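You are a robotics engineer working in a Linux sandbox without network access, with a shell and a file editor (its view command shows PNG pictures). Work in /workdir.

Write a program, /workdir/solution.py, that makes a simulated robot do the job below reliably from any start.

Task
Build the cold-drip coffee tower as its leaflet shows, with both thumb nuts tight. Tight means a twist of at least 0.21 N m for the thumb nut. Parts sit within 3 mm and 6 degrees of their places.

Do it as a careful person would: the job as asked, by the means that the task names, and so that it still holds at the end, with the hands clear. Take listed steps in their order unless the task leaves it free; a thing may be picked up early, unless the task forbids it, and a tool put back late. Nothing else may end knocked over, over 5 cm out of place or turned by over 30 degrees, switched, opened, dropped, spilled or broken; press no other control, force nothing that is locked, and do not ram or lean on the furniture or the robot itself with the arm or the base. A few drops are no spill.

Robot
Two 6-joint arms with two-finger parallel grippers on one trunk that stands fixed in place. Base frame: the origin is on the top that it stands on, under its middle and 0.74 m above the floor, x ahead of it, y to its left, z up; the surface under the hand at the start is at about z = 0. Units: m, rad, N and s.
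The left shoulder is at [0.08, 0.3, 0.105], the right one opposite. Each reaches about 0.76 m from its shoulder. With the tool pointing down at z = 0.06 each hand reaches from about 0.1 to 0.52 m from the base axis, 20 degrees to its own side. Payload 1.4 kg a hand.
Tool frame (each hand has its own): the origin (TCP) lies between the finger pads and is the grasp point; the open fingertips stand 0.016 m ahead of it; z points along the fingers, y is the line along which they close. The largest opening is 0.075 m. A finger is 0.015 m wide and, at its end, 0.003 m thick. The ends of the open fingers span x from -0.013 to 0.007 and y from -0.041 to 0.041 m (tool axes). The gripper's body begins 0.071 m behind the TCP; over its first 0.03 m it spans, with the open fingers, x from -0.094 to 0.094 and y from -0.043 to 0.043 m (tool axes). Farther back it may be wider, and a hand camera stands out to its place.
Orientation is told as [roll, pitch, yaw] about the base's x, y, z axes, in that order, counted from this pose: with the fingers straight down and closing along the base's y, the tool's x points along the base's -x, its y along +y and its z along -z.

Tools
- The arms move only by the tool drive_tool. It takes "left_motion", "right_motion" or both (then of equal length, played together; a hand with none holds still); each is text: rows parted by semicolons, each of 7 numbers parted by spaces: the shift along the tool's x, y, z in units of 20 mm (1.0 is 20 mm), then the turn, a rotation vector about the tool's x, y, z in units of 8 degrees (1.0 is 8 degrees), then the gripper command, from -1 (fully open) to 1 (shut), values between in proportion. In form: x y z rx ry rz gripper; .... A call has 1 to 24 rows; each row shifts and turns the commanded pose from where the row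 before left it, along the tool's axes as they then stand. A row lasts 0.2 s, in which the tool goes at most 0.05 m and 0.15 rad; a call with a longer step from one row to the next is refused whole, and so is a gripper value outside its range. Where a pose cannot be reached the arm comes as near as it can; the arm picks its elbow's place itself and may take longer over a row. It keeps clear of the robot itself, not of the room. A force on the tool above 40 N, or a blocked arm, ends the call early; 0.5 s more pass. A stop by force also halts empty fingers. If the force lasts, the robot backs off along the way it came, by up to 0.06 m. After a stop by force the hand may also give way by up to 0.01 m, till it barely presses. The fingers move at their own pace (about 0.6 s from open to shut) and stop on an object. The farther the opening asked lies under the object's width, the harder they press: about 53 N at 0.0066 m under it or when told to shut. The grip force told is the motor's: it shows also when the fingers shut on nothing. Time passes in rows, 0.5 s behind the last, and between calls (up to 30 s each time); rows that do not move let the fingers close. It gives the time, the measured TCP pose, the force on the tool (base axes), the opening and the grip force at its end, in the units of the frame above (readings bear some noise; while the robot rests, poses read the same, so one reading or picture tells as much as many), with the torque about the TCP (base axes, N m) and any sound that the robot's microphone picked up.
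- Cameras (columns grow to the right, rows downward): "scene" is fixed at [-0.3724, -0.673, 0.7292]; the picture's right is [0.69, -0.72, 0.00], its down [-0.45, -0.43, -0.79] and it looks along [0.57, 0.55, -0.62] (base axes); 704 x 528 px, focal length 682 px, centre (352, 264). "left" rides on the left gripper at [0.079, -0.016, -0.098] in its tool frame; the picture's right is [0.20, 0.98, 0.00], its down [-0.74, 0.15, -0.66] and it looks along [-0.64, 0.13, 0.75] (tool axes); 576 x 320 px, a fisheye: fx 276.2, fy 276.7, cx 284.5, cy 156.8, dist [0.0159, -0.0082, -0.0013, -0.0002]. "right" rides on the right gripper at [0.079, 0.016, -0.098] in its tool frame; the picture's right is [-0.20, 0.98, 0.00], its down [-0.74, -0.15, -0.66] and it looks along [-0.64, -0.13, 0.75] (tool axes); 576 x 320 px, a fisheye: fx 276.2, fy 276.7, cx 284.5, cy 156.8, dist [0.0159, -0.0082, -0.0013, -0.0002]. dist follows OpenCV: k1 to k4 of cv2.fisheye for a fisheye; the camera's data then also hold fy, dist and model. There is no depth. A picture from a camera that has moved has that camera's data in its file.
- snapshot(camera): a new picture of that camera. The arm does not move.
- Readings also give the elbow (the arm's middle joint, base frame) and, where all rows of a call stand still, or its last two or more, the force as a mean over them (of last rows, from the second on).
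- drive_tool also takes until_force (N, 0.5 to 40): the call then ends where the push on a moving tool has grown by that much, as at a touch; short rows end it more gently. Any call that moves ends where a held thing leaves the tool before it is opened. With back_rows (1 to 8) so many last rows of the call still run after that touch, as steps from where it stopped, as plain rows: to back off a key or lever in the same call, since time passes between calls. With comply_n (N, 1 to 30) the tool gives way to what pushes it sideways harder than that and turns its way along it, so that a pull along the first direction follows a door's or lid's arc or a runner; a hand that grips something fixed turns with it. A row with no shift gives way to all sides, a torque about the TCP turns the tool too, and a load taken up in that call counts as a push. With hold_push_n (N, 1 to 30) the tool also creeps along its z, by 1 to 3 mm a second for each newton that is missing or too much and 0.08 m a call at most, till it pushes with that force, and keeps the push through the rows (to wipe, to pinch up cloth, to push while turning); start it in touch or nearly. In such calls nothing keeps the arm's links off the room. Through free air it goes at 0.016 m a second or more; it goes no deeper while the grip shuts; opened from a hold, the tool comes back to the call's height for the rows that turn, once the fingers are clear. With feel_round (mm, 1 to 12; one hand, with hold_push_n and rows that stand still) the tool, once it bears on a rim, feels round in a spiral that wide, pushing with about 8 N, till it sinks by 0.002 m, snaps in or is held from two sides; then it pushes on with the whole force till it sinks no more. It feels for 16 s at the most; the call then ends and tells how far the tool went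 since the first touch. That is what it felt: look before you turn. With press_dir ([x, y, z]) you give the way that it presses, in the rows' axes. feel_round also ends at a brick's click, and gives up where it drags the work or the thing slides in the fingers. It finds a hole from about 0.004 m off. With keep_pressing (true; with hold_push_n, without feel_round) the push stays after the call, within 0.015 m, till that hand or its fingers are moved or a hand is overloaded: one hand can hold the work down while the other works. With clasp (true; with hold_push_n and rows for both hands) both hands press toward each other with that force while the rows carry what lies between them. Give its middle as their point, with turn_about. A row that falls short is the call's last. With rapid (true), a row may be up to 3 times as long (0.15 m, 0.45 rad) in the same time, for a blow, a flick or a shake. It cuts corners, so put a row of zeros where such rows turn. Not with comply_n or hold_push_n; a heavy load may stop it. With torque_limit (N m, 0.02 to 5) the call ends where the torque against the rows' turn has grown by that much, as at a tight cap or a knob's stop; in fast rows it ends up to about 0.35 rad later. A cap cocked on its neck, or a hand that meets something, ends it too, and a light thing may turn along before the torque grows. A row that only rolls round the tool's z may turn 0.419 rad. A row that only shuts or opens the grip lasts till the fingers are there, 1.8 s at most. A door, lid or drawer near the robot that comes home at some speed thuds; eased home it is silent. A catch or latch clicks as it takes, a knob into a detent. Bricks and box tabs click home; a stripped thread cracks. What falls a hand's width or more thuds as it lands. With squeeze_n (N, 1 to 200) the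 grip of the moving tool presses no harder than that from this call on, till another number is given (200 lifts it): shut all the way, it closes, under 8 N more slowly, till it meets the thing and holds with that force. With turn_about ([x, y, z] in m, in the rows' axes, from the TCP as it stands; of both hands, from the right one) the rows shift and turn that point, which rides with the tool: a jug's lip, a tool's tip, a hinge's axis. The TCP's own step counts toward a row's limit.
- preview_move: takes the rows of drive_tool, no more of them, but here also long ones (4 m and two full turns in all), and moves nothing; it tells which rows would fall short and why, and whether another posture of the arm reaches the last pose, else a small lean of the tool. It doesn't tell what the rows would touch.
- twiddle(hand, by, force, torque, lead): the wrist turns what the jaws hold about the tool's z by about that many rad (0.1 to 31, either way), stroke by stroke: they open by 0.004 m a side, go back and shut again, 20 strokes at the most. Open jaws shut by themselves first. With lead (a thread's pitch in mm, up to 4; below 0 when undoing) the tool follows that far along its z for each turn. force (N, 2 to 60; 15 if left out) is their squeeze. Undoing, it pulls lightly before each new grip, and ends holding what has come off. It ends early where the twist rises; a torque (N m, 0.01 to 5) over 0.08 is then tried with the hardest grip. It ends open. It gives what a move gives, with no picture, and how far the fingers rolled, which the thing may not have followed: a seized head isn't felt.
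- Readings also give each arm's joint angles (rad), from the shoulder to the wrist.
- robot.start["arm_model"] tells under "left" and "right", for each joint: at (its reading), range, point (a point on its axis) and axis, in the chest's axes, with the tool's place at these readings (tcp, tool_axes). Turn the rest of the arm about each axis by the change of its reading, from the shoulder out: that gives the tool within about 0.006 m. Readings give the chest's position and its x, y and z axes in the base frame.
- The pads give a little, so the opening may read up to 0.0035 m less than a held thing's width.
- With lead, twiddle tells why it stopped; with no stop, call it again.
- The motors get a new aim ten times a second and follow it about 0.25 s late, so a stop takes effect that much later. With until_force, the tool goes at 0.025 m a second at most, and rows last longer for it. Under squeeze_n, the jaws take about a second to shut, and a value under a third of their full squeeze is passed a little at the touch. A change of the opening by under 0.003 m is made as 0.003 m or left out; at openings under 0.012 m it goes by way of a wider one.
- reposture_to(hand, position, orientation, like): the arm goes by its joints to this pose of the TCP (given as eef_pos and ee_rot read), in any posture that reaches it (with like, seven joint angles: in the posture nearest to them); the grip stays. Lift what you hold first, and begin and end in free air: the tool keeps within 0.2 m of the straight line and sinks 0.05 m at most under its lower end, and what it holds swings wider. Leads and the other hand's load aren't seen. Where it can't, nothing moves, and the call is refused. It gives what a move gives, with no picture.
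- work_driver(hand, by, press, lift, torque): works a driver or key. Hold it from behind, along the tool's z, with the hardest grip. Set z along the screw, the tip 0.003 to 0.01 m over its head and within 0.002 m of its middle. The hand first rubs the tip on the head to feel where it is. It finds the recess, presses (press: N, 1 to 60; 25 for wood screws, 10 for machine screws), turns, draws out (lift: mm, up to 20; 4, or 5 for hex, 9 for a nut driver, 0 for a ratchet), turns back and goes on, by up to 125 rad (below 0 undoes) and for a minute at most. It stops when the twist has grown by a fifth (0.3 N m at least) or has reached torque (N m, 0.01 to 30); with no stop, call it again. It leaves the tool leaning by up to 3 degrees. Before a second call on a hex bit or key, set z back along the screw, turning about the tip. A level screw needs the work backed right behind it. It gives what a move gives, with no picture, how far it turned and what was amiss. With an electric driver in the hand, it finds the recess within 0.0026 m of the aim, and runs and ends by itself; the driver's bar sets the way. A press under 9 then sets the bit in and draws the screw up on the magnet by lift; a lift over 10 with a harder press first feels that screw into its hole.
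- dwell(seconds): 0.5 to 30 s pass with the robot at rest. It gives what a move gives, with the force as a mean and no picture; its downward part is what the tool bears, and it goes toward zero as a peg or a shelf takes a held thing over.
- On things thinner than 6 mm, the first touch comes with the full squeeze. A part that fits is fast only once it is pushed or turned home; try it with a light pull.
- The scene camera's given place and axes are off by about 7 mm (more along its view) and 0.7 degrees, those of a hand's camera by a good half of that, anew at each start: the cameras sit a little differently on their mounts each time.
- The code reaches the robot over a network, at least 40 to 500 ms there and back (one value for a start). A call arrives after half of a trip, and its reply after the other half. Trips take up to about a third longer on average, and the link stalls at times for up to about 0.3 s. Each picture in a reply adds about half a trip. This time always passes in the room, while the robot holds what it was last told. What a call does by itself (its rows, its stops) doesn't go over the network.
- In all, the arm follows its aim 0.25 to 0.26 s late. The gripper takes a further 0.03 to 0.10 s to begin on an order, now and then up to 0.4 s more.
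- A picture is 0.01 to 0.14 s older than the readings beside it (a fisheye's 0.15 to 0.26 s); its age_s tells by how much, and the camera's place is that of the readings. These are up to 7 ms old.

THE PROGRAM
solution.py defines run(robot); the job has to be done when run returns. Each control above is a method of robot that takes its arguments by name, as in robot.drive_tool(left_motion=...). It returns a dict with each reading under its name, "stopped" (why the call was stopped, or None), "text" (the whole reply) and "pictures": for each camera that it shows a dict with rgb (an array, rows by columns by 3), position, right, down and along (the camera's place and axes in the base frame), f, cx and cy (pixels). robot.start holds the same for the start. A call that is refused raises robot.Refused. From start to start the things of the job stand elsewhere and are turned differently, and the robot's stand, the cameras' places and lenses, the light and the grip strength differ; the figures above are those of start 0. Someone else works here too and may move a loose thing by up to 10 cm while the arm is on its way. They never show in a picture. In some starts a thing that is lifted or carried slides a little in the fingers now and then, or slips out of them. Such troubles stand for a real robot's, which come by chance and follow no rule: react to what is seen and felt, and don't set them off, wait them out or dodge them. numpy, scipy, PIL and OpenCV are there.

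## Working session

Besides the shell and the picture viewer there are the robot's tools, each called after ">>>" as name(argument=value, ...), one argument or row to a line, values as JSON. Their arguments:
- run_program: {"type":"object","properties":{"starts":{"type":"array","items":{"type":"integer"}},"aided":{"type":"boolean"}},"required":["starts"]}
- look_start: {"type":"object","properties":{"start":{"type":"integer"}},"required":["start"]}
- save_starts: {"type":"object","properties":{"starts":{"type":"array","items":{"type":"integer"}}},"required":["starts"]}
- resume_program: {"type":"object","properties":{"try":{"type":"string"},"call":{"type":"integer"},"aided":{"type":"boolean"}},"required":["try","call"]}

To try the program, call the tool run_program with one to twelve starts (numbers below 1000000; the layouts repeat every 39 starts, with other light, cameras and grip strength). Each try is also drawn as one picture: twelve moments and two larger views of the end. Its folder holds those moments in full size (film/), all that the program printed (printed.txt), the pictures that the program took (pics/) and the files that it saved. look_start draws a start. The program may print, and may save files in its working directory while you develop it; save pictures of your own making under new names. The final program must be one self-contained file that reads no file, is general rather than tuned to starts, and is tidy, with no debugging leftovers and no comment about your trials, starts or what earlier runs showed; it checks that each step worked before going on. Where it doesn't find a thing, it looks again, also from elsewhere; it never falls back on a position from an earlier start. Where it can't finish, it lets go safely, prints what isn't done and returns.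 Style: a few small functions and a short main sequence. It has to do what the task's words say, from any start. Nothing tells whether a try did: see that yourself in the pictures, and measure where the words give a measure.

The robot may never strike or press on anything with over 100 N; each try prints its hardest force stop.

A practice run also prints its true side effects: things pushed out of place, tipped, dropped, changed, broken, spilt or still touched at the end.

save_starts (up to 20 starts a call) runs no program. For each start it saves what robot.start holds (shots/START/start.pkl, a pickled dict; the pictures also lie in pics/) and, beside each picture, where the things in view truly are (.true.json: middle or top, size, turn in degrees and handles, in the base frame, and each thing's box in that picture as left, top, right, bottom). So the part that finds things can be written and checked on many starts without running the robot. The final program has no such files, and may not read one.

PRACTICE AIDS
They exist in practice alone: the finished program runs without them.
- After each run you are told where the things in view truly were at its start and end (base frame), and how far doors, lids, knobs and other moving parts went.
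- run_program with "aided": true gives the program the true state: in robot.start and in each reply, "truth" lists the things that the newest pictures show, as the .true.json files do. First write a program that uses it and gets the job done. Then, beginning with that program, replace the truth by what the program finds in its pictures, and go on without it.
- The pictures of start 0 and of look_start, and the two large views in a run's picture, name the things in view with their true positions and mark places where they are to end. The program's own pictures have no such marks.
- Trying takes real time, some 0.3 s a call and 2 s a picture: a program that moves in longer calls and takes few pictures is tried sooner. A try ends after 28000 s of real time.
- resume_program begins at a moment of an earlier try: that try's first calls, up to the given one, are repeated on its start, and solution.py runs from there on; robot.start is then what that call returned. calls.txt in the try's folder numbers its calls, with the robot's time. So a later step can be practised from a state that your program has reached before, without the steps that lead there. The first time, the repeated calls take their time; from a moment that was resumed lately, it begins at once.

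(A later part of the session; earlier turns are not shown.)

```bash
cd /workdir; cat src/a_geo.py src/b_shapes.py src/c_arm.py
```

```text
"""Builds the cold-drip coffee tower of the leaflet with two arms and their hand cameras.

A survey calibrates the arms and finds the parts. A Kalman filter then keeps the arms' errors and
every pose up to date from the outlines seen in each picture, and each step is planned against
those poses, carried out and checked by eye. Poses are 4 x 4 matrices; units are m, rad and N.
"""
from collections import namedtuple
from contextlib import suppress
from functools import cached_property, lru_cache
from itertools import islice

import cv2
import numpy as np
from scipy import ndimage, sparse
from scipy.linalg import block_diag
from scipy.optimize import nnls
from scipy.spatial import ConvexHull
from scipy.spatial.transform import Rotation

MM = 1e-3
DEG = np.pi / 180
norm = np.linalg.norm
inv = np.linalg.inv


class Trouble(Exception):
    """A step did not work."""


class Stopped(Trouble):
    """A move ended early."""


# ---------------------------------------------------------------- poses and kinematics

def shift(x=0., y=0., z=0.):
    offset = np.stack(np.broadcast_arrays(x, y, z), -1)
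    pose = np.tile(np.eye(4), offset.shape[:-1] + (1, 1))
    pose[..., :3, 3] = offset
    return pose


def spin(axis, angle):
    pose = np.tile(np.eye(4), np.shape(angle) + (1, 1))
    i, j = (axis + 1) % 3, (axis + 2) % 3
    pose[..., i, i] = pose[..., j, j] = np.cos(angle)
    pose[..., j, i], pose[..., i, j] = np.sin(angle), -np.sin(angle)
    return pose


def nudge(step):
    """The pose of a shift and a rotation vector."""
    pose = shift(*step.T[:3])
    pose[..., :3, :3] = Rotation.from_rotvec(step[..., 3:]).as_matrix()
    return pose


def step_of(pose):
    return np.concatenate([pose[..., :3, 3], Rotation.from_matrix(pose[..., :3, :3]).as_rotvec()], -1)


def carry(pose, points):
    return points @ np.swapaxes(pose[..., :3, :3], -1, -2) + pose[..., None, :3, 3]


def unit(vectors):
    return vectors / (norm(vectors, axis=-1, keepdims=True) + 1e-12)


def adjoint(pose):
    """Maps a small step in the pose's own axes to the same motion in the outer frame."""
    turn = pose[:3, :3]
    return np.block([[turn, np.cross(pose[:3, 3], turn.T).T], [np.zeros((3, 3)), turn]])


DOWN = np.diag([-1., 1, -1, 1])
SIDES = {'left': 1, 'right': -1}
LINKS = [(shift(), 2), (shift(.02), 1), (shift(z=.264), 1), (shift(-.06, 0, .245), 1),
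         (shift(z=.074), 0), (shift(), 2)]
TCP = shift(.044, 0, .1663)
LOW = np.array([-2.5, -1.536, .035, -1.536, -1.536, -2.059])
HIGH = np.array([2.5, 2.059, 3.054, 1.536, 1.536, 2.059])


def pointing(heading, tilt):
    """The tool's axes with the fingers leaning from straight down by tilt, toward heading."""
    return spin(2, heading) @ spin(1, -np.asarray(tilt)) @ DOWN


def frames(stand, q):
    """The frames of the six joints and, last, the tool, for an arm on this stand."""
    chain = [stand]
    for (link, axis), angle in zip(LINKS, np.moveaxis(q, -1, 0)):
        chain.append(chain[-1] @ link @ spin(axis, angle))
    return chain[1:] + [chain[-1] @ TCP]


def solve(stand, pose):
    """The joint angles of a tool pose; nan where it is too far away."""
    pose = inv(stand) @ pose
    x, y, z = np.moveaxis((pose @ inv(TCP))[..., :3, 3], -1, 0)
    swing = np.arctan2(y, x)
    wrist = spin(2, -swing) @ pose
    pitch = np.arctan2(wrist[..., 0, 2], wrist[..., 2, 2]) % (2 * np.pi)
    out, up = np.hypot(x, y) - .02 - .074 * np.sin(pitch), z - .074 * np.cos(pitch)
    upper, fore = .264, np.hypot(.06, .245)
    cosine = (out ** 2 + up ** 2 - upper ** 2 - fore ** 2) / (2 * upper * fore)
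    bend = np.arccos(np.where(abs(cosine) < 1, cosine, np.nan))
    shoulder = np.arctan2(out, up) - np.arctan2(fore * np.sin(bend), upper + fore * cosine)
    elbow = bend + np.arctan2(.06, .245)
    return np.stack([swing, shoulder, elbow, pitch - shoulder - elbow,
                     -np.arcsin(np.clip(wrist[..., 1, 2], -1, 1)),
                     np.arctan2(wrist[..., 1, 0], wrist[..., 1, 1])], -1)


def twists(stand, q):
    """The motion in the base frame for a unit turn of each joint, as columns."""
    return np.stack([adjoint(frame)[:, 3 + axis] for frame, (_, axis) in zip(frames(stand, q), LINKS)], 1)


# ---------------------------------------------------------------- shapes

def span(a, b, c):
    """Where a t^2 + 2 b t + c is negative."""
    root = np.sqrt(np.where(b * b > a * c, b * b - a * c, np.nan))
    return (-b - root) / a, (-b + root) / a


class Solid:
    """A simple body with a colour and points all over its surface."""

    @cached_property
    def ball(self):
        centre = (self.points.min(0) + self.points.max(0)) / 2
        return centre, 1.03 * norm(self.points - centre, axis=1).max()


class Round(Solid):
    """A cylinder along z with an optional bore, given in mm."""

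    def __init__(self, colour, radius, low, high, bore=0., x=0.):
        self.colour = colour
        self.radius, self.low, self.high, self.bore, self.x = np.array([radius, low, high, bore, x]) * MM
        levels = np.linspace(self.low, self.high, 2 + int((high - low) / 8))
        self.points = np.vstack([self.circle(self.radius, z, 8 * MM)[0] for z in levels])

    def circle(self, radius, z, gap):
        angle = np.linspace(0, 2 * np.pi, 4 * max(2, int(1.6 * radius / gap)), endpoint=False)
        cos, sin = np.cos(angle), np.sin(angle)
        return np.array([self.x + radius * cos, radius * sin, z + 0 * cos]).T, np.array([-sin, cos, 0 * cos]).T

    def distance(self, points):
        out = np.hypot(points[:, 0] - self.x, points[:, 1])
        side = np.maximum(out - self.radius, self.bore - out if self.bore else -1)
        end = np.maximum(self.low - points[:, 2], points[:, 2] - self.high)
        return np.where((side > 0) & (end > 0), np.hypot(side, end), np.maximum(side, end))

    def hit(self, eye, rays):
        flat = eye[:2] - [self.x, 0]
        a, b, c = (rays[:, :2] ** 2).sum(1) + 1e-12, rays[:, :2] @ flat, flat @ flat
        ends = (np.array([[self.low], [self.high]]) - eye[2]) / (rays[:, 2] + 1e-12)
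        near, far = span(a, b, c - self.radius ** 2)
        near, far = np.maximum(near, ends.min(0)), np.minimum(far, ends.max(0))
        if self.bore:
            enter, leave = span(a, b, c - self.bore ** 2)
            near = np.where((enter < near) & (near < leave), leave, near)
        return np.where((near < far) & (near > 0), near, np.inf)

    def edges(self, eye, gap):
        """Points and directions of the rims and of the sides as seen from the eye."""
        lines = [self.circle(r, z, gap) for r in (self.radius, self.bore) if r for z in (self.low, self.high)]
        bearing = np.arctan2(eye[1], eye[0] - self.x)
        half = np.arccos(min(1, self.radius / np.hypot(eye[0] - self.x, eye[1])))
        sides = [[(self.x + self.radius * np.cos(angle), self.radius * np.sin(angle), z) for z in (self.low, self.high)]
                 for angle in (bearing - half, bearing + half)]
        return lines + [segments(np.array(sides), gap)]


def segments(ends, gap):
    """Points along some straight lines, and the lines' directions there."""
    ways = ends[:, 1] - ends[:, 0]
    counts = 1 + (norm(ways, axis=1) / gap).astype(int)
    line = np.repeat(np.arange(len(ends)), counts)
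    parts = (np.cumsum(counts)[line] - np.arange(len(line)) - .5) / counts[line]
    return ends[line, 0] + parts[:, None] * ways[line], unit(ways)[line]


class Hull(Solid):
    """The convex hull of corners given in mm."""

    def __init__(self, colour, corners):
        self.colour = colour
        hull = ConvexHull(np.array(corners) * MM)
        self.planes = np.unique(hull.equations.round(7), axis=0)
        self.lines = np.array([hull.points[np.intersect1d(hull.simplices[i], hull.simplices[j])]
                               for i, others in enumerate(hull.neighbors) for j in others
                               if i < j and hull.equations[i, :3] @ hull.equations[j, :3] < .999])
        grid = np.mgrid[tuple(slice(a, b, 8 * MM) for a, b in zip(hull.min_bound, hull.max_bound + 8 * MM))]
        grid = grid.reshape(3, -1).T
        heights = grid @ self.planes[:, :3].T + self.planes[:, 3]
        faces = grid - heights.max(1)[:, None] * self.planes[heights.argmax(1), :3]
        faces = faces[(abs(heights.max(1)) < 4.1 * MM) & (self.distance(faces) < 1e-6)]
        self.points = np.vstack([hull.points, faces, segments(self.lines, 8 * MM)[0]])

    def distance(self, points):
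        return (self.planes[:, :3] @ points.T + self.planes[:, 3:]).max(0)

    def hit(self, eye, rays):
        slope = self.planes[:, :3] @ rays.T + 1e-12
        reach = -(self.planes[:, :3] @ eye + self.planes[:, 3])[:, None] / slope
        near, far = np.where(slope < 0, reach, -np.inf).max(0), np.where(slope > 0, reach, np.inf).min(0)
        return np.where((near < far) & (near > 0), near, np.inf)

    def edges(self, eye, gap):
        return [segments(self.lines, gap)]


def box(colour, xs, ys, zs, bevels=((0, 0, 0),)):
    """A box whose corners are drawn in by each of the bevels."""
    return Hull(colour, [(xs[i] + dx * (1 - 2 * i), ys[j] + dy * (1 - 2 * j), zs[k] + dz * (1 - 2 * k))
                         for i, j, k in np.ndindex(2, 2, 2) for dx, dy, dz in bevels])


class Thing:
    """Solids that move as one. The pose is in the base frame, or in the tool's while an arm holds it."""

    def __init__(self, kind, pose, solids=None):
        self.kind, self.local, self.holder = kind, pose, None
        self.rested, self.missed, self.unclear = None, 0, False
        self.solids = solids or SHAPES[kind]
        self.points = np.vstack([solid.points for solid in self.solids])
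        self.middle = (self.points.min(0) + self.points.max(0)) / 2
        self.radius = 1.03 * norm(self.points - self.middle, axis=1).max()

    @property
    def pose(self):
        return self.holder.pose @ self.local if self.holder else self.local

    @property
    def centre(self):
        return carry(self.pose, self.middle[None])[0]

    def distance(self, points):
        inside = carry(inv(self.pose), points)
        return np.min([solid.distance(inside) for solid in self.solids], 0)

    def meet(self, eye, rays):
        """How far rays in the thing's own frame go till they meet it, and the colour there."""
        reach, colour = np.full(len(rays), np.inf), np.full(len(rays), -1)
        for solid in self.solids:
            centre, radius = solid.ball
            clear = (centre - eye) @ (centre - eye) - radius ** 2
            near = np.flatnonzero(rays @ (centre - eye) > (clear ** .5 if clear > 0 else -np.inf))
            if len(near):
                met = solid.hit(eye, rays[near])
                first = met < reach[near]
                reach[near[first]], colour[near[first]] = met[first], COLOURS.index(solid.colour)
        return reach, colour


# Each thing has its origin under its middle, and z along its axis.
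SHAPES = {
    'table': [box('table', (-200, 640), (-700, 700), (-30, 0))],
    'board': [box('blue', (-164, 164), (-429.3, 429.3), (9.9, 10)), box('table', (-165, 165), (-430, 430), (0, 9.9))]
             + [box('vague', (42, 112), ys, (10, 32)) for ys in ((-229, -216), (-172, -159))]
             + [box('vague', xs, (-216, -172), (10, 32)) for xs in ((42, 55), (99, 112))]
             + [box('vague', (x - 3, x + 3), (y - 3, y + 3), (10, 22)) for x in (-100, -35) for y in (-170, -230)],
    'base': [box('vague', (-99, 99), (-54.2, 54.2), (0, 7)),
             box('wood', (-100, 100), (-55, 55), (6, 25), 1.5 * (1 - np.eye(3))), Round('vague', 36.5, 24, 28, 30)]
            + [Round('brass', *part, x=x) for x in (-75, 75) for part in ((4, 25, 216.5), (3, 216.5, 219))],
    'carafe': [Round('glass', 29, 0, 66, 27), Round('glass', 27.5, 0, 3), Round('orange', 29.6, 45.5, 59.5, 28.9)],
    'tube': [Round('dark', 9, 0, 80, 4.5)],
    'shelf': [Round('wood', 36, 0, 10, 21.5)] + [box('wood', xs, (-14, 14), (0, 10), 3.5 * np.eye(3)[:2]) for xs in ((-90, -28), (28, 90))],
    'grounds': [Round('glass', 20, 0, 16), Round('glass', 26, 16, 54, 24)],
    'strainer': [Round('steel', 21.5, 0, 3), Round('steel', 21.7, 3, 45.5, 19.5)],
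    'flask': [Round('brass', 2.5, 0, 4), Round('brass', 7, 4, 10.5), Round('glass', 20, 10.5, 20.5), Round('glass', 29, 20.5, 78.5, 27)],
    'lid': [Round('wood', 25, 0, 7), Round('wood', 29, 7, 14), Round('brass', 9, 14, 28), Round('brass', 7, 28, 30)],
    'nut': [Round('brass', 8, 0, 4, 4), Round('brass', 13.8, 4, 14, 4)],
    'leaflet': [Hull('paper', [(x, y, z) for x, z in ((-97, 0), (-97, 12), (25, 265), (50, 265), (97, 0)) for y in (-210, 210)])],
    'foot': [box('vague', (-42, 42), (-104, 104), (0, 22)), Round('vague', 48, 22, 140)],
    'mast': [Round('vague', 52, 0, 110), Round('vague', 35, 110, 900)],
}


def finger(side, opening):
    """The tip and the root of a finger, from cuts across it: z, least x and thickness."""
    cuts = [(16, -9, 3), (-22, -40, 13), (-60, -94, 27)]
    return [Hull('dark', [(x, side * (opening / 2 + y), z) for z, back, thick in pair
                          for x in (7, back) for y in (0, thick)]) for pair in zip(cuts, cuts[1:])]


@lru_cache(None)
def hand(side, opening):
    """The solids of a gripper in its tool frame, for an opening in mm."""
    eye = -18 * side
    stalk = [(x, y + dy, z + dz) for x, y, z in ((-15, 0, -125), (88, eye, -113)) for dy in (-6, 6) for dz in (-6, 6)]
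    return finger(1, opening) + finger(-1, opening) + [
        box('dark', (-96, 9), (-43, 43), (-88, -60)), box('dark', (-97, -17), (-28, 28), (-112, -88)),
        Round('dark', 31, -200, -88, x=-44), Hull('dark', stalk),
        box('dark', (76, 102), (eye - 13, eye + 13), (-124, -98))]


def limb(joint, start, end, radius):
    """A link as a rod between two points (x, z) of a joint's frame, in mm."""
    dx, dz = np.subtract(end, start)
    return joint, shift(start[0] * MM, 0, start[1] * MM) @ spin(1, np.arctan2(dx, dz)), Round('dark', radius, -25, np.hypot(dx, dz) + 25)


LIMBS = [limb(1, (0, 0), (0, 264), 45), limb(2, (0, 0), (-60, 50), 45), limb(2, (-60, 50), (-60, 245), 40),
         limb(3, (0, 0), (-50, 70), 40), limb(3, (-65, 74), (0, 74), 35)]


# ---------------------------------------------------------------- the arms

OPEN, SHUT = .075, .004
# How far each joint trails its command, unloaded and for each N m; the links' weights and their places.
DRAG = np.array([[7, 3, 5, 11, 11.5, 14.5], [0, 2.3, 2.3, 4.5, 12, 0]]) * 1e-3
WEIGHTS = [(0, 0, 0, 0), (9.8, 0, 0, .13), (8.8, -.06, 0, .13), (4.4, -.04, 0, .06), (3.9, 0, 0, .03), (6.9, .005, 0, .08)]
# How far an arm may truly be from its readings: joint offsets, backlash, sag, a slowly changing
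# rest, the shift and turn of its stand, and those of the camera on its mount.
SPREAD = np.r_[.02, .02, .03, .04, .04, .04, [.003] * 6, 1e-5, .03, .03, .06, .1, .3,
               [.001] * 6, [.003] * 3, .015, .02, 1e-5, [.003] * 3, [.005] * 3]
WOBBLE, STAND, MOUNT = slice(18, 24), slice(24, 30), slice(30, 36)


class Arm:
    """One arm: its readings, its last command, and what is known of its friction and errors."""

    def __init__(self, name, start):
        self.name, self.side = name, SIDES[name]
        self.plan = shift(.06, .3 * self.side, .105)
        self.errors, self.held, self.opening, self.aim = np.zeros(len(SPREAD)), None, OPEN, None
        self.leads, self.way, self.gains, self.grasp = np.zeros((2, 6)), np.zeros(6), np.ones(3, np.float32), None
        self.read(start)
        picture = start['pictures'][name]
        camera = shift(*picture['position'])
        camera[:3, :3] = Rotation.from_matrix(np.c_[picture['right'], picture['down'], picture['along']]).as_matrix()
        self.mount = inv(self.pose) @ camera

    def read(self, reply):
        told = shift(*reply[self.name + '_eef_pos'])
        told[:3, :3] = Rotation.from_euler('xyz', reply[self.name + '_ee_rot']).as_matrix()
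        self.reading = solve(self.plan, told @ DOWN)
        self.aim = self.reading if self.aim is None else self.aim
        self.width = reply[self.name + '_gripper_width']
        self.force, self.torque = reply[self.name + '_force'], reply[self.name + '_wrist_torque']
        self.correct()

    def error_map(self, q, lead):
        """The joints' errors for a unit of each of the arm's error terms."""
        motion = twists(self.plan, q)
        centre = carry(frames(self.plan, q)[-1], np.array([[-.04, 0, -.1]]))[0]
        weight = -(motion[2] + np.cross(motion[3:].T, centre)[:, 2])
        return np.hstack([np.eye(6), np.diag(-np.tanh(lead / .004)), np.diag(weight), np.eye(6)])

    def correct(self):
        """Works out the true joint angles and tool pose from the readings."""
        self.map = self.error_map(self.reading, self.aim - self.reading)
        self.q = self.reading + self.map @ self.errors[:WOBBLE.stop]
        self.stand = self.plan @ nudge(self.errors[STAND])
        self.pose = frames(self.stand, self.q)[-1]

    @property
    def camera(self):
        """The camera's pose in the tool frame."""
        return self.mount @ nudge(self.errors[MOUNT])

    def slack(self, q):
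        """How far true joint angles are inside their useful ranges; -1 where there are none."""
        bend, q = q[..., 2], q - self.errors[:6]
        out = .02 + .264 * np.sin(q[..., 1]) + .252 * np.sin(q[..., 1] + bend - .24) + .074 * np.sin(q[..., 1:4].sum(-1))
        return np.nan_to_num(np.min([np.minimum(q - LOW, HIGH - q).min(-1), bend - .5, 2.75 - bend, 4 * out - .15], 0), nan=-1)

    def drag(self, q):
        """The lead that the command needs to move each joint down, and up."""
        chain, motion = frames(self.plan, q), twists(self.plan, q)
        moments = [weight * carry(frame, np.array([place]))[0] for frame, (weight, *place) in zip(chain, WEIGHTS)]
        beyond = np.cumsum(np.c_[moments, np.array(WEIGHTS)[:, 0]][::-1], 0)[::-1]
        load = motion[2] * beyond[:, 3] + np.cross(motion[3:].T, beyond[:, :3])[:, 2]
        return np.outer([-1, 1], DRAG[0] + DRAG[1] * abs(load)) + self.leads

    def command(self, q, lead):
        """The command that holds the joints at true angles with this lead."""
        return np.clip(q + lead - self.error_map(q, lead) @ self.errors[:WOBBLE.stop], LOW + .025, HIGH - .025)

    def aims(self, path):
        """The commands that take the joints along a true path in spite of their friction."""
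        lead, last, out = self.aim - self.reading, self.q, []
        for q in path:
            moving = np.clip(lead + 10 * (q - last), *self.drag(q))
            lead, self.way = np.where(abs(q - last) > 1e-5, moving, lead), np.where(abs(q - last) > 1e-5, np.sign(q - last), self.way)
            out.append(self.command(q, lead))
            last = q
        return out

    def spaced(self, aims):
        """These commands, with more between them wherever a step is too long for a row."""
        out = [self.aim]
        for aim in aims:
            step = step_of(inv(frames(self.plan, out[-1])[-1]) @ frames(self.plan, aim)[-1])
            out.extend(np.linspace(out[-1], aim, 2 + int(max(norm(step[:3]) / .047, norm(step[3:]) / .14)))[1:])
        return out[1:]

    def learn(self, moved, gain):
        """Takes the friction that the joints showed in the last free move into the next ones."""
        surprise = self.aim - self.reading - self.drag(self.q)
        self.leads += gain * np.clip(surprise, -.012, .012) * (moved & (np.outer([-1, 1], self.way) > 0))

    def rows(self, aims):
        """The text of drive_tool for these commands."""
        poses = frames(self.plan, np.array([self.aim] + list(aims)))[-1]
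        steps = step_of(inv(poses[:-1]) @ poses[1:]) / np.repeat([.02, 8 * DEG], 3)
        return '; '.join(' '.join('%.6f' % value for value in [*step, 1 - 2 * self.opening / OPEN]) for step in steps)

    def things(self, q=None, opening=None):
        """The arm's gripper and links as things in the way."""
        chain = frames(self.stand, self.q if q is None else q)
        gripper = Thing('hand', chain[-1], hand(self.side, round((opening or self.width) / MM)))
        return [gripper] + [Thing('link', chain[joint] @ pose, [solid]) for joint, pose, solid in LIMBS]


def paced(path, pace=1.):
    """Samples a dense joint path at the rate of rows, easing in and out."""
    poses = frames(shift(), path)[-1]
    steps = step_of(inv(poses[:-1]) @ poses[1:])
    cost = np.max([norm(steps[:, :3], axis=1) / .04, norm(steps[:, 3:], axis=1) / .11,
                   abs(np.diff(path, axis=0)).max(1) / .16], 0)
    along = np.r_[0, np.cumsum(cost / pace + 1e-9)]
    beat = np.arange(int(along[-1]) + 4)
    speed = np.minimum(np.minimum((beat + 1) / 3, ((len(beat) - beat) / 4) ** 2), 1)
    marks = np.cumsum(speed) / speed.sum() * along[-1]
    return np.stack([np.interp(marks, along, joint) for joint in path.T], 1)


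def between(a, b, gap=.03):
    return np.linspace(a, b, 2 + int(abs(b - a).max() / gap))


def straight(arm, start, end, gap=.004):
    """The joint path of a straight move of the tool."""
    step = step_of(inv(start) @ end)
    count = 2 + int(max(norm(step[:3]), .1 * norm(step[3:])) / gap)
    return solve(arm.stand, np.array([start @ nudge(step * part) for part in np.linspace(0, 1, count)]))


# ---------------------------------------------------------------- keeping clear

class Space:
    """Tells how much room an arm has to spare, with its fingers at any of some openings and with a load."""
    FAR, BERTH = .025, .055

    def __init__(self, arm, things, openings, load=()):
        self.arm = arm
        self.solids = []
        for thing in things:
            berth = self.BERTH * (thing.kind in ('hand', 'link'))
            for solid in thing.solids:
                points = carry(thing.pose, solid.points)
                self.solids.append((solid, inv(thing.pose), berth, points.min(0) - self.FAR - berth, points.max(0) + self.FAR + berth))
        points = np.vstack([solid.points for opening in openings for solid in hand(arm.side, round(opening / MM))] + list(load))
        margins = np.minimum(.001 + .06 * np.hypot(points[:, 0], points[:, 2] - .012), .007)
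        cells = np.where(margins < .003, .002, np.where(margins < .006, .007, .011))[:, None]
        chosen = np.unique(np.c_[(points / cells).round(), cells], axis=0, return_index=True)[1]
        self.points, self.margins = points[chosen], margins[chosen]
        self.balls = [(joint, carry(pose, np.linspace([0, 0, 0], [0, 0, solid.high + solid.low], 2 + int(solid.high / .035))),
                       solid.radius + .005) for joint, pose, solid in LIMBS]

    def room(self, points, margins):
        """The least distance of each set of points from the things, less the points' margins."""
        flat, reach = points.reshape(-1, 3), np.max(margins)
        columns, least = flat.T.copy(), np.minimum(flat[:, 2], self.FAR + reach)
        lowest, highest = columns.min(1) - reach, columns.max(1) + reach
        for solid, into, berth, low, high in self.solids:
            if (lowest < high).all() and (highest > low).all():
                near = np.flatnonzero(((columns > low[:, None] - reach) & (columns < high[:, None] + reach)).all(0))
                least[near] = np.minimum(least[near], solid.distance(carry(into, flat[near])) - berth)
        return (least.reshape(points.shape[:-1]) - margins).min(-1)

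    def __call__(self, q):
        shape, q = np.shape(q)[:-1], np.reshape(q, (-1, 6))
        out = np.full(len(q), -1.)
        able = np.flatnonzero(self.arm.slack(q) > .01)
        for part in (able[i:i + 40] for i in range(0, len(able), 40)):
            chain = frames(self.arm.stand, q[part])
            points = carry(chain[-1], self.points)
            links = [self.room(carry(chain[joint], centres), radius) for joint, centres, radius in self.balls]
            x, y, z = np.moveaxis(carry(inv(chain[1]), points[:, ::5]), -1, 0)
            own = np.sqrt(x ** 2 + y ** 2 + (z - np.clip(z, -.02, .27)) ** 2).min(1) - .068
            foot = norm(points[:, ::5] - [.06, .3 * self.arm.side, .04], axis=-1).min(1) - .115
            out[part] = np.min([self.room(points, self.margins), own, foot] + links, 0)
        return out.reshape(shape)


def route(space, start, goal, rng):
    """Corners of a clear joint path, by growing a tree from either end."""
    ends = np.array([start, goal])
    rooms = space(ends)

    def clear(a, b):
        path = between(a, b, .025)
        away = abs(path[:, None] - ends).max(-1)
        need = np.minimum((np.minimum(rooms, .003) - .001 + .05 * away).min(1), .012)
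        return all((space(path[i::4]) >= need[i::4]).all() for i in range(min(4, len(path))))

    def branch(tree, q):
        node = min(tree, key=lambda node: norm(node[-1] - q))
        return node + [q] if clear(node[-1], q) else None

    trees = [[[start]], [[goal]]]
    path = [start, goal] if clear(start, goal) else None
    for attempt in range(1500):
        if path:
            break
        grown, other = trees[attempt % 2], trees[1 - attempt % 2]
        node = grown[rng.integers(len(grown))][-1]
        lifted = solve(space.arm.stand, shift(*rng.normal([0, 0, .07], .04)) @ frames(space.arm.stand, node)[-1])
        q = lifted if attempt % 3 == 0 else node + rng.normal([0, -.2, -.2, 0, 0, 0], .3) * rng.uniform(.2, 1.5)
        limb = space(q) > .005 and branch(grown, q)
        if limb:
            grown.append(limb)
            rest = branch(other, q)
            path = rest and (limb + rest[-2::-1])[::1 - 2 * (attempt % 2)]
    if not path:
        raise Trouble('no clear way for the %s arm' % space.arm.name)
    corners = [0]
    while corners[-1] < len(path) - 1:
        corners.append(next(j for j in range(len(path) - 1, 0, -1) if j == corners[-1] + 1 or clear(path[corners[-1]], path[j])))
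    return [path[i] for i in corners]
```

```bash
cd /workdir; cat src/d_see.py src/e_fit.py
```

```text
# ---------------------------------------------------------------- pictures

# Each material's mean and spread in red against blue, in greenness and in brightness, all as logarithms.
TINTS = {
    'blue': [(-.42, .028, 4.85), (.05, .016, .3)], 'table': [(.41, .066, 5.), (.08, .02, .3)],
    'wood': [(.5, -.018, 4.25), (.16, .026, .4)], 'brass': [(1.15, .32, 4.35), (.32, .11, .5)],
    'glass': [(-.15, .085, 5.1), (.12, .028, .3)], 'orange': [(.74, .087, 5.), (.09, .024, .32)],
    'steel': [(-.06, 0, 4.7), (.1, .025, .5)], 'dark': [(-.04, 0, 3.7), (.11, .028, .45)],
    'paper': [(.06, .025, 5.25), (.08, .02, .25)]}
COLOURS = [*TINTS, 'vague']
ALIKE = [('steel', 'dark', .7), ('dark', 'steel', .3), ('glass', 'paper', .3)]
GAMMA = 2.
BLUE = np.array([100, 128, 152])


def materials(rgb):
    """For each pixel, how likely it shows each material."""
    red, green, blue = np.log(np.moveaxis(rgb, -1, 0) + 8)
    tint = np.array([red - blue, green - (red + blue) / 2, (red + green + blue) / 3])
    likely = np.array([(1 + sum(((value - mean) / spread) ** 2 for value, mean, spread in zip(tint, *each)) / 6) ** -4.5
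                       / float(np.prod(each[1])) for each in TINTS.values()])
    likely /= likely.sum(0) + 3
    for material, like, part in ALIKE:
        likely[COLOURS.index(material)] += part * likely[COLOURS.index(like)] * (1 - likely[COLOURS.index(material)])
    return np.moveaxis(likely, 0, -1)


def balance(views):
    """The gains that give the board its usual blue in these pictures of one camera."""
    seen = []
    for view in views:
        pixels = np.mgrid[40:536:4, 2:320:4].reshape(2, -1).T
        rays = view.rays(pixels) @ view.pose[:3, :3].T
        ground = view.pose[:3, 3] + rays * (view.pose[2, 3] / np.maximum(-rays[:, 2:], 1e-3))
        rgb = view.rgb[pixels[:, 1], pixels[:, 0]].astype(float)
        seen.append(rgb[(abs(ground[:, :2] - [.32, 0]) < [.2, .6]).all(1) & (rgb[:, 2] > 1.18 * rgb[:, 0] + 4)])
    return np.float32(BLUE / np.median(np.vstack(seen), 0))


class View:
    """A hand camera's picture, with the state of the robot when it was taken."""

    def __init__(self, arm, picture, arms):
        self.arm, self.rgb = arm, picture['rgb']
        self.focal, self.centre = np.array([picture['f'], picture['fy']]), np.array([picture['cx'], picture['cy']])
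        self.lens = np.r_[picture['dist'][::-1], 1]
        self.joints = {each: (each.reading, each.map) for each in arms}
        self.limbs = arm.things()[:3] + [thing for each in arms if each is not arm for thing in each.things()]
        self.noise = np.zeros(6)
        self.locate()

    @cached_property
    def image(self):
        return np.uint16(np.minimum(cv2.GaussianBlur((self.rgb * self.arm.gains) ** GAMMA, (0, 0), .6), 65535))

    @cached_property
    def materials(self):
        return np.vstack([np.uint8(255 * materials(np.float32(strip) ** (1 / GAMMA))) for strip in np.split(self.image, 8)])

    def inside(self, pixels):
        return (abs(pixels - self.centre) < self.centre - 4).all(-1) & (norm(pixels - self.centre, axis=-1) < 290)

    def tool(self, arm):
        """An arm's tool pose, and its motion for a unit of each of the arm's errors but the mount's."""
        reading, error_map = self.joints[arm]
        q = reading + error_map @ arm.errors[:WOBBLE.stop] + self.noise * (arm is self.arm)
        return frames(arm.stand, q)[-1], np.hstack([twists(arm.stand, q) @ error_map, adjoint(arm.stand)])

    def locate(self):
        """Sets the camera's pose, and gives its motion for a unit of each of the arm's error terms."""
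        tool, motion = self.tool(self.arm)
        self.pose, self.limbs[0].local = tool @ self.arm.camera, tool
        return np.hstack([motion, adjoint(self.pose)])

    def pixels(self, points):
        """Where points of the base frame lie in the picture."""
        points = (points - self.pose[:3, 3]) @ self.pose[:3, :3]
        out = np.hypot(points[:, 0], points[:, 1]) + 1e-12
        angle = np.minimum(np.arctan2(out, points[:, 2]), 1.5)
        return points[:, :2] * (angle * np.polyval(self.lens, angle ** 2) / out)[:, None] * self.focal + self.centre

    def rays(self, pixels):
        """The lines of sight of pixels, in the camera's axes."""
        flat = (pixels - self.centre) / self.focal
        angle = out = norm(flat, axis=1) + 1e-12
        for _ in range(4):
            angle = out / np.polyval(self.lens, angle ** 2)
        return np.c_[flat * (np.sin(angle) / out)[:, None], np.cos(angle)]

    def pose_of(self, thing):
        return self.tool(thing.holder)[0] @ thing.local if thing.holder in self.joints else thing.pose

    def cast(self, things, rays):
        """The distance, thing's number and colour that each ray from the camera meets first."""
        reach, owner, colour = np.full(len(rays), np.inf), np.full(len(rays), -1), np.full(len(rays), -1)
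        intos = inv([self.pose_of(thing) for thing in things]) @ self.pose
        middles = ((np.array([thing.middle for thing in things]) - intos[:, :3, 3])[:, None] @ intos[:, :3, :3])[:, 0]
        clear = (middles ** 2).sum(1) - [thing.radius ** 2 for thing in things]
        for number in np.flatnonzero((clear < 0) | ((middles @ rays.T).max(1, initial=0) ** 2 > clear)):
            met, shown = things[number].meet(intos[number, :3, 3], rays @ intos[number, :3, :3].T)
            first = met < reach
            reach[first], owner[first], colour[first] = met[first], number, shown[first]
        return reach, owner, colour

    def own_hand(self):
        """The pixels that the camera's own fingers and palm cover."""
        mask = np.zeros(self.rgb.shape[:2], np.uint8)
        for solid in self.limbs[0].solids[:5]:
            spots = self.pixels(carry(self.limbs[0].pose, solid.points))
            cv2.fillConvexPoly(mask, cv2.convexHull(spots.round().astype(np.int32)), 1)
        return mask


def matches(views):
    """Features seen in two pictures: the pictures' numbers and the two lines of sight."""
    sift = cv2.SIFT_create(1200, contrastThreshold=.012, enable_precise_upscale=True)
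    features, pairs = [], []
    for view in views:
        free = np.uint8(cv2.dilate(view.own_hand(), np.ones((25, 25))) == 0)
        free[:, :30] = free[:, -35:] = 0
        spots, marks = sift.detectAndCompute(cv2.cvtColor(view.rgb, cv2.COLOR_RGB2GRAY), free)
        features.append((view.rays(np.array([spot.pt for spot in spots])), np.sqrt(marks / marks.sum(1)[:, None])))
    for i, (rays, marks) in enumerate(features):
        for j, (other_rays, other_marks) in enumerate(features[:i]):
            gaps = 2 - 2 * marks @ other_marks.T
            best, two = gaps.argmin(1), np.partition(gaps, 1, axis=1)
            good = (two[:, 0] < .55 * two[:, 1]) & (gaps.argmin(0)[best] == np.arange(len(best)))
            if good.sum() >= 8:
                pairs.append(np.c_[np.tile([i, j], (good.sum(), 1)), rays[good], other_rays[best[good]]])
    return np.vstack(pairs)


def calibrate(arms, views):
    """Sets the arms' errors so that the lines of sight of matched features meet; gives their covariance."""
    pairs = matches(views)
    first, second = pairs[:, :2].T.astype(int)
    size, columns = len(SPREAD), (pairs[:, :2, None].astype(int) * 6 + np.arange(6)).ravel()
    spread = np.r_[SPREAD, SPREAD, np.tile(SPREAD[WOBBLE], len(views))]
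    state = np.zeros(len(spread))
    for turn in range(22):
        motion = np.zeros((len(views), 6, len(state)))
        for i, view in enumerate(views):
            own = view.locate()
            motion[i, :, arms.index(view.arm) * size:][:, :size] = own
            motion[i, :, 2 * size + 6 * i:][:, :6] = own[:, WOBBLE]
        poses = np.array([view.pose for view in views])
        a, b = [(poses[index, :3, :3] @ rays[..., None])[..., 0] for index, rays in ((first, pairs[:, 2:5]), (second, pairs[:, 5:]))]
        from_a, from_b = poses[first, :3, 3], poses[second, :3, 3]
        across_a, across_b = np.cross(from_b - from_a, a), np.cross(b, from_b - from_a)
        scale = norm(np.c_[across_a, across_b], axis=1)
        miss = (across_a * b).sum(1) / scale
        pull = np.cross(a, b) - (miss / scale)[:, None] * (np.cross(a, across_a) + np.cross(across_b, b))
        slope = np.c_[-pull, np.cross(a, across_b) - np.cross(from_a, pull), pull, np.cross(b, across_a) + np.cross(from_b, pull)]
        width = max(.0015, .05 * .75 ** turn)
        weight = 1 / (1 + (miss / width) ** 2) / width
        slope = sparse.csr_matrix(((slope * (weight / scale)[:, None]).ravel(), columns, np.arange(len(miss) + 1) * 12),
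                                  (len(miss), 6 * len(views)))
        motion = motion.reshape(-1, len(state))
        information = motion.T @ (slope.T @ slope).toarray() @ motion + np.diag(spread ** -2)
        state -= np.linalg.solve(information, motion.T @ (slope.T @ (miss * weight)) + state / spread ** 2)
        for arm, errors in zip(arms, state[:2 * size].reshape(2, -1)):
            arm.errors = errors.copy()
            arm.correct()
        for view, noise in zip(views, state[2 * size:].reshape(-1, 6)):
            view.noise = noise
    for view in views:
        view.locate()
    return inv(information)[:2 * size, :2 * size]


# ---------------------------------------------------------------- fitting outlines

class Outline:
    """The edges that things should show in a view, and the edges found near them."""

    def __init__(self, view, things, scene):
        self.view = view
        eye, scene = view.pose[:3, 3], things + [each for each in scene if each not in things] + view.limbs
        lines = []
        for number, thing in enumerate(things):
            pose = view.pose_of(thing)
            gap = max(norm(pose[:3, 3] - eye), .1) * GAPS.get(thing.kind, .012)
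            parts = [line for solid in thing.solids for line in solid.edges(carry(inv(pose), eye[None])[0], gap)]
            points, ways = map(np.vstack, zip(*parts))
            lines.append(np.c_[carry(pose, points), ways @ pose[:3, :3].T, np.full(len(points), number)])
        lines = np.vstack(lines)
        lines = lines[view.inside(view.pixels(lines[:, :3]))]
        self.points, self.owner = lines[:, :3], lines[:, 6].astype(int)
        self.pixels = view.pixels(self.points)
        self.normals = unit(view.pixels(self.points + 1e-5 * lines[:, 3:6]) - self.pixels)[:, ::-1] * [1, -1]
        own, self.colours = self.sides(scene, .2)
        self.expected = np.where(own, self.colours, -1)
        self.keep(own.any(1) & (self.colours[:, 0] != self.colours[:, 1]) & (self.colours.max(1) < len(TINTS)))
        self.keep((self.sides(scene, 1.8)[1] == self.colours).all(1))
        slope = np.stack([((view.pixels(self.points + step) - self.pixels) * self.normals).sum(1)
                          for step in 1e-5 * np.eye(3)], 1) / 1e-5
        self.slope = np.c_[slope, np.cross(self.points, slope)]

    def keep(self, chosen):
        for name, values in vars(self).items():
            if isinstance(values, np.ndarray):
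                setattr(self, name, values[chosen])

    def across(self, offsets):
        return self.pixels[:, None] + np.reshape(offsets, (-1, 1)) * self.normals[:, None]

    def sides(self, scene, offset):
        """On either side of each edge point: whether its own thing shows there, and the colour."""
        rays = self.view.rays(self.across([-offset, offset]).reshape(-1, 2))
        _, owner, colour = self.view.cast(scene, rays)
        return owner.reshape(-1, 2) == self.owner[:, None], colour.reshape(-1, 2)

    def search(self, reach):
        """Sets the offsets and strengths of the likeliest edges within reach pixels of each point."""
        offsets = np.arange(-reach - 3, reach + 3.1)
        spots = np.float32(self.across(offsets))
        profile = np.stack([ndimage.map_coordinates(plane, spots.T[::-1], np.float32, order=1, mode='nearest').T
                            for plane in self.view.image.transpose(2, 0, 1)], -1)
        change = norm(profile[:, 2:] - profile[:, :-2], axis=-1)
        before, here, after = change[:, 1:-3], change[:, 2:-2], change[:, 3:-1]
        profile **= 1 / GAMMA
        contrast = ((profile[:, 4:-2] - profile[:, 2:-4]) ** 2).sum(-1)
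        strength = (here > before) * (here >= after) * contrast / (contrast + 12 ** 2) * self.view.inside(spots[:, 3:-3])
        found = offsets[3:-3] + (after - before) / np.maximum(4 * here - 2 * (before + after), 1e-6)
        self.sharp = np.minimum((strength * np.exp(-found ** 2)).sum(1), 1)
        likely, rows = materials(profile), np.arange(len(profile))
        ends = likely[:, 1:-5], likely[:, 5:-1]
        for side in 0, 1:
            inner, outer = [end[rows, :, self.expected[:, side]] for end in (ends[side], ends[1 - side])]
            agrees = np.clip(1.5 * (inner - outer) + .3 * inner + .03, 0, 1)
            strength *= np.where(self.expected[:, side, None] >= 0, agrees, 1)
        best = np.argsort(-strength * np.exp(-(offsets[3:-3] / reach) ** 2), axis=1)[:, :4]
        self.found, self.strength = np.take_along_axis(found, best, 1), np.take_along_axis(strength, best, 1)


# The angle between edge points as the camera sees them, where it is not the usual one, and their noise in pixels.
GAPS, NOISE = {'board': .04, 'nut': .006, 'leaflet': .04}, 2.


def fit(views, things, scene, arms, covariance, rounds):
    """Moves the things, and the arms' errors, so that the outlines meet their edges in the views.

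    The state holds the errors of each arm, then a small step of each thing. Gives its new covariance
    and, for each thing, how many of its edge points were in view, which part of them was found
    in its colours, and which part in any colours.
    """
    size, errors, poses = len(SPREAD), [arm.errors for arm in arms], [thing.local for thing in things]
    state, prior, doubt = np.zeros(len(covariance)), inv(covariance), covariance
    for turn in range(rounds):
        slopes, outlines = [], []
        for view in views:
            motion = np.zeros((len(things), 6, len(state)))
            for number, thing in enumerate(things):
                motion[number, :, size * len(arms) + 6 * number:][:, :6] = adjoint(view.pose_of(thing))
                if thing.holder in arms:
                    motion[number, :, size * arms.index(thing.holder):][:, :MOUNT.start] = view.tool(thing.holder)[1]
                elif thing.holder in things:
                    motion[number, :, size * len(arms) + 6 * things.index(thing.holder):][:, :6] = adjoint(thing.holder.pose)
            if view.arm in arms:
                motion[:, :, size * arms.index(view.arm):][:, :, :size] -= view.locate()
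            outline = Outline(view, things, scene)
            slope = np.zeros((len(outline.owner), len(state)))
            for number in np.unique(outline.owner):
                slope[outline.owner == number] = outline.slope[outline.owner == number] @ motion[number]
            outline.doubt = np.minimum(np.sqrt((slope @ doubt * slope).sum(1)), 12) * (1 if turn == 0 else 2) + .3 * (rounds - turn)
            outline.search(int(4 + 2.2 * outline.doubt.max(initial=0)))
            slopes.append(slope)
            outlines.append(outline)
        slope, start = np.vstack(slopes), state
        found, strength, sharp, widths, owner = [np.concatenate([getattr(outline, name) for outline in outlines])
                                                 for name in ('found', 'strength', 'sharp', 'doubt', 'owner')]
        for cooling in 1, 1, .7, .5, .35, .2, .1, 0, 0:
            width = np.hypot(.7, widths * cooling)[:, None]
            share = strength * np.exp(-((found - (slope @ (state - start))[:, None]) / width) ** 2 / 2)
            trust = share.sum(1) / (share.sum(1) + .15)
            target = (share * found).sum(1) / (share.sum(1) + 1e-12) + slope @ start
            weighted = slope.T * trust / (NOISE ** 2 + (widths * cooling) ** 2)
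            doubt = inv(prior + weighted @ slope)
            state = doubt @ (weighted @ target)
        for arm, old, step in zip(arms, errors, state[:size * len(arms)].reshape(-1, size)):
            arm.errors = old + step
            arm.correct()
        for thing, old, step in zip(things, poses, state[size * len(arms):].reshape(-1, 6)):
            thing.local = old @ nudge(step)
    counts = np.bincount(owner, minlength=len(things))
    parts = [np.bincount(owner, each, len(things)) / np.maximum(counts, 1) for each in (trust, sharp)]
    return (doubt + doubt.T) / 2, dict(zip(things, zip(counts, *parts)))
```

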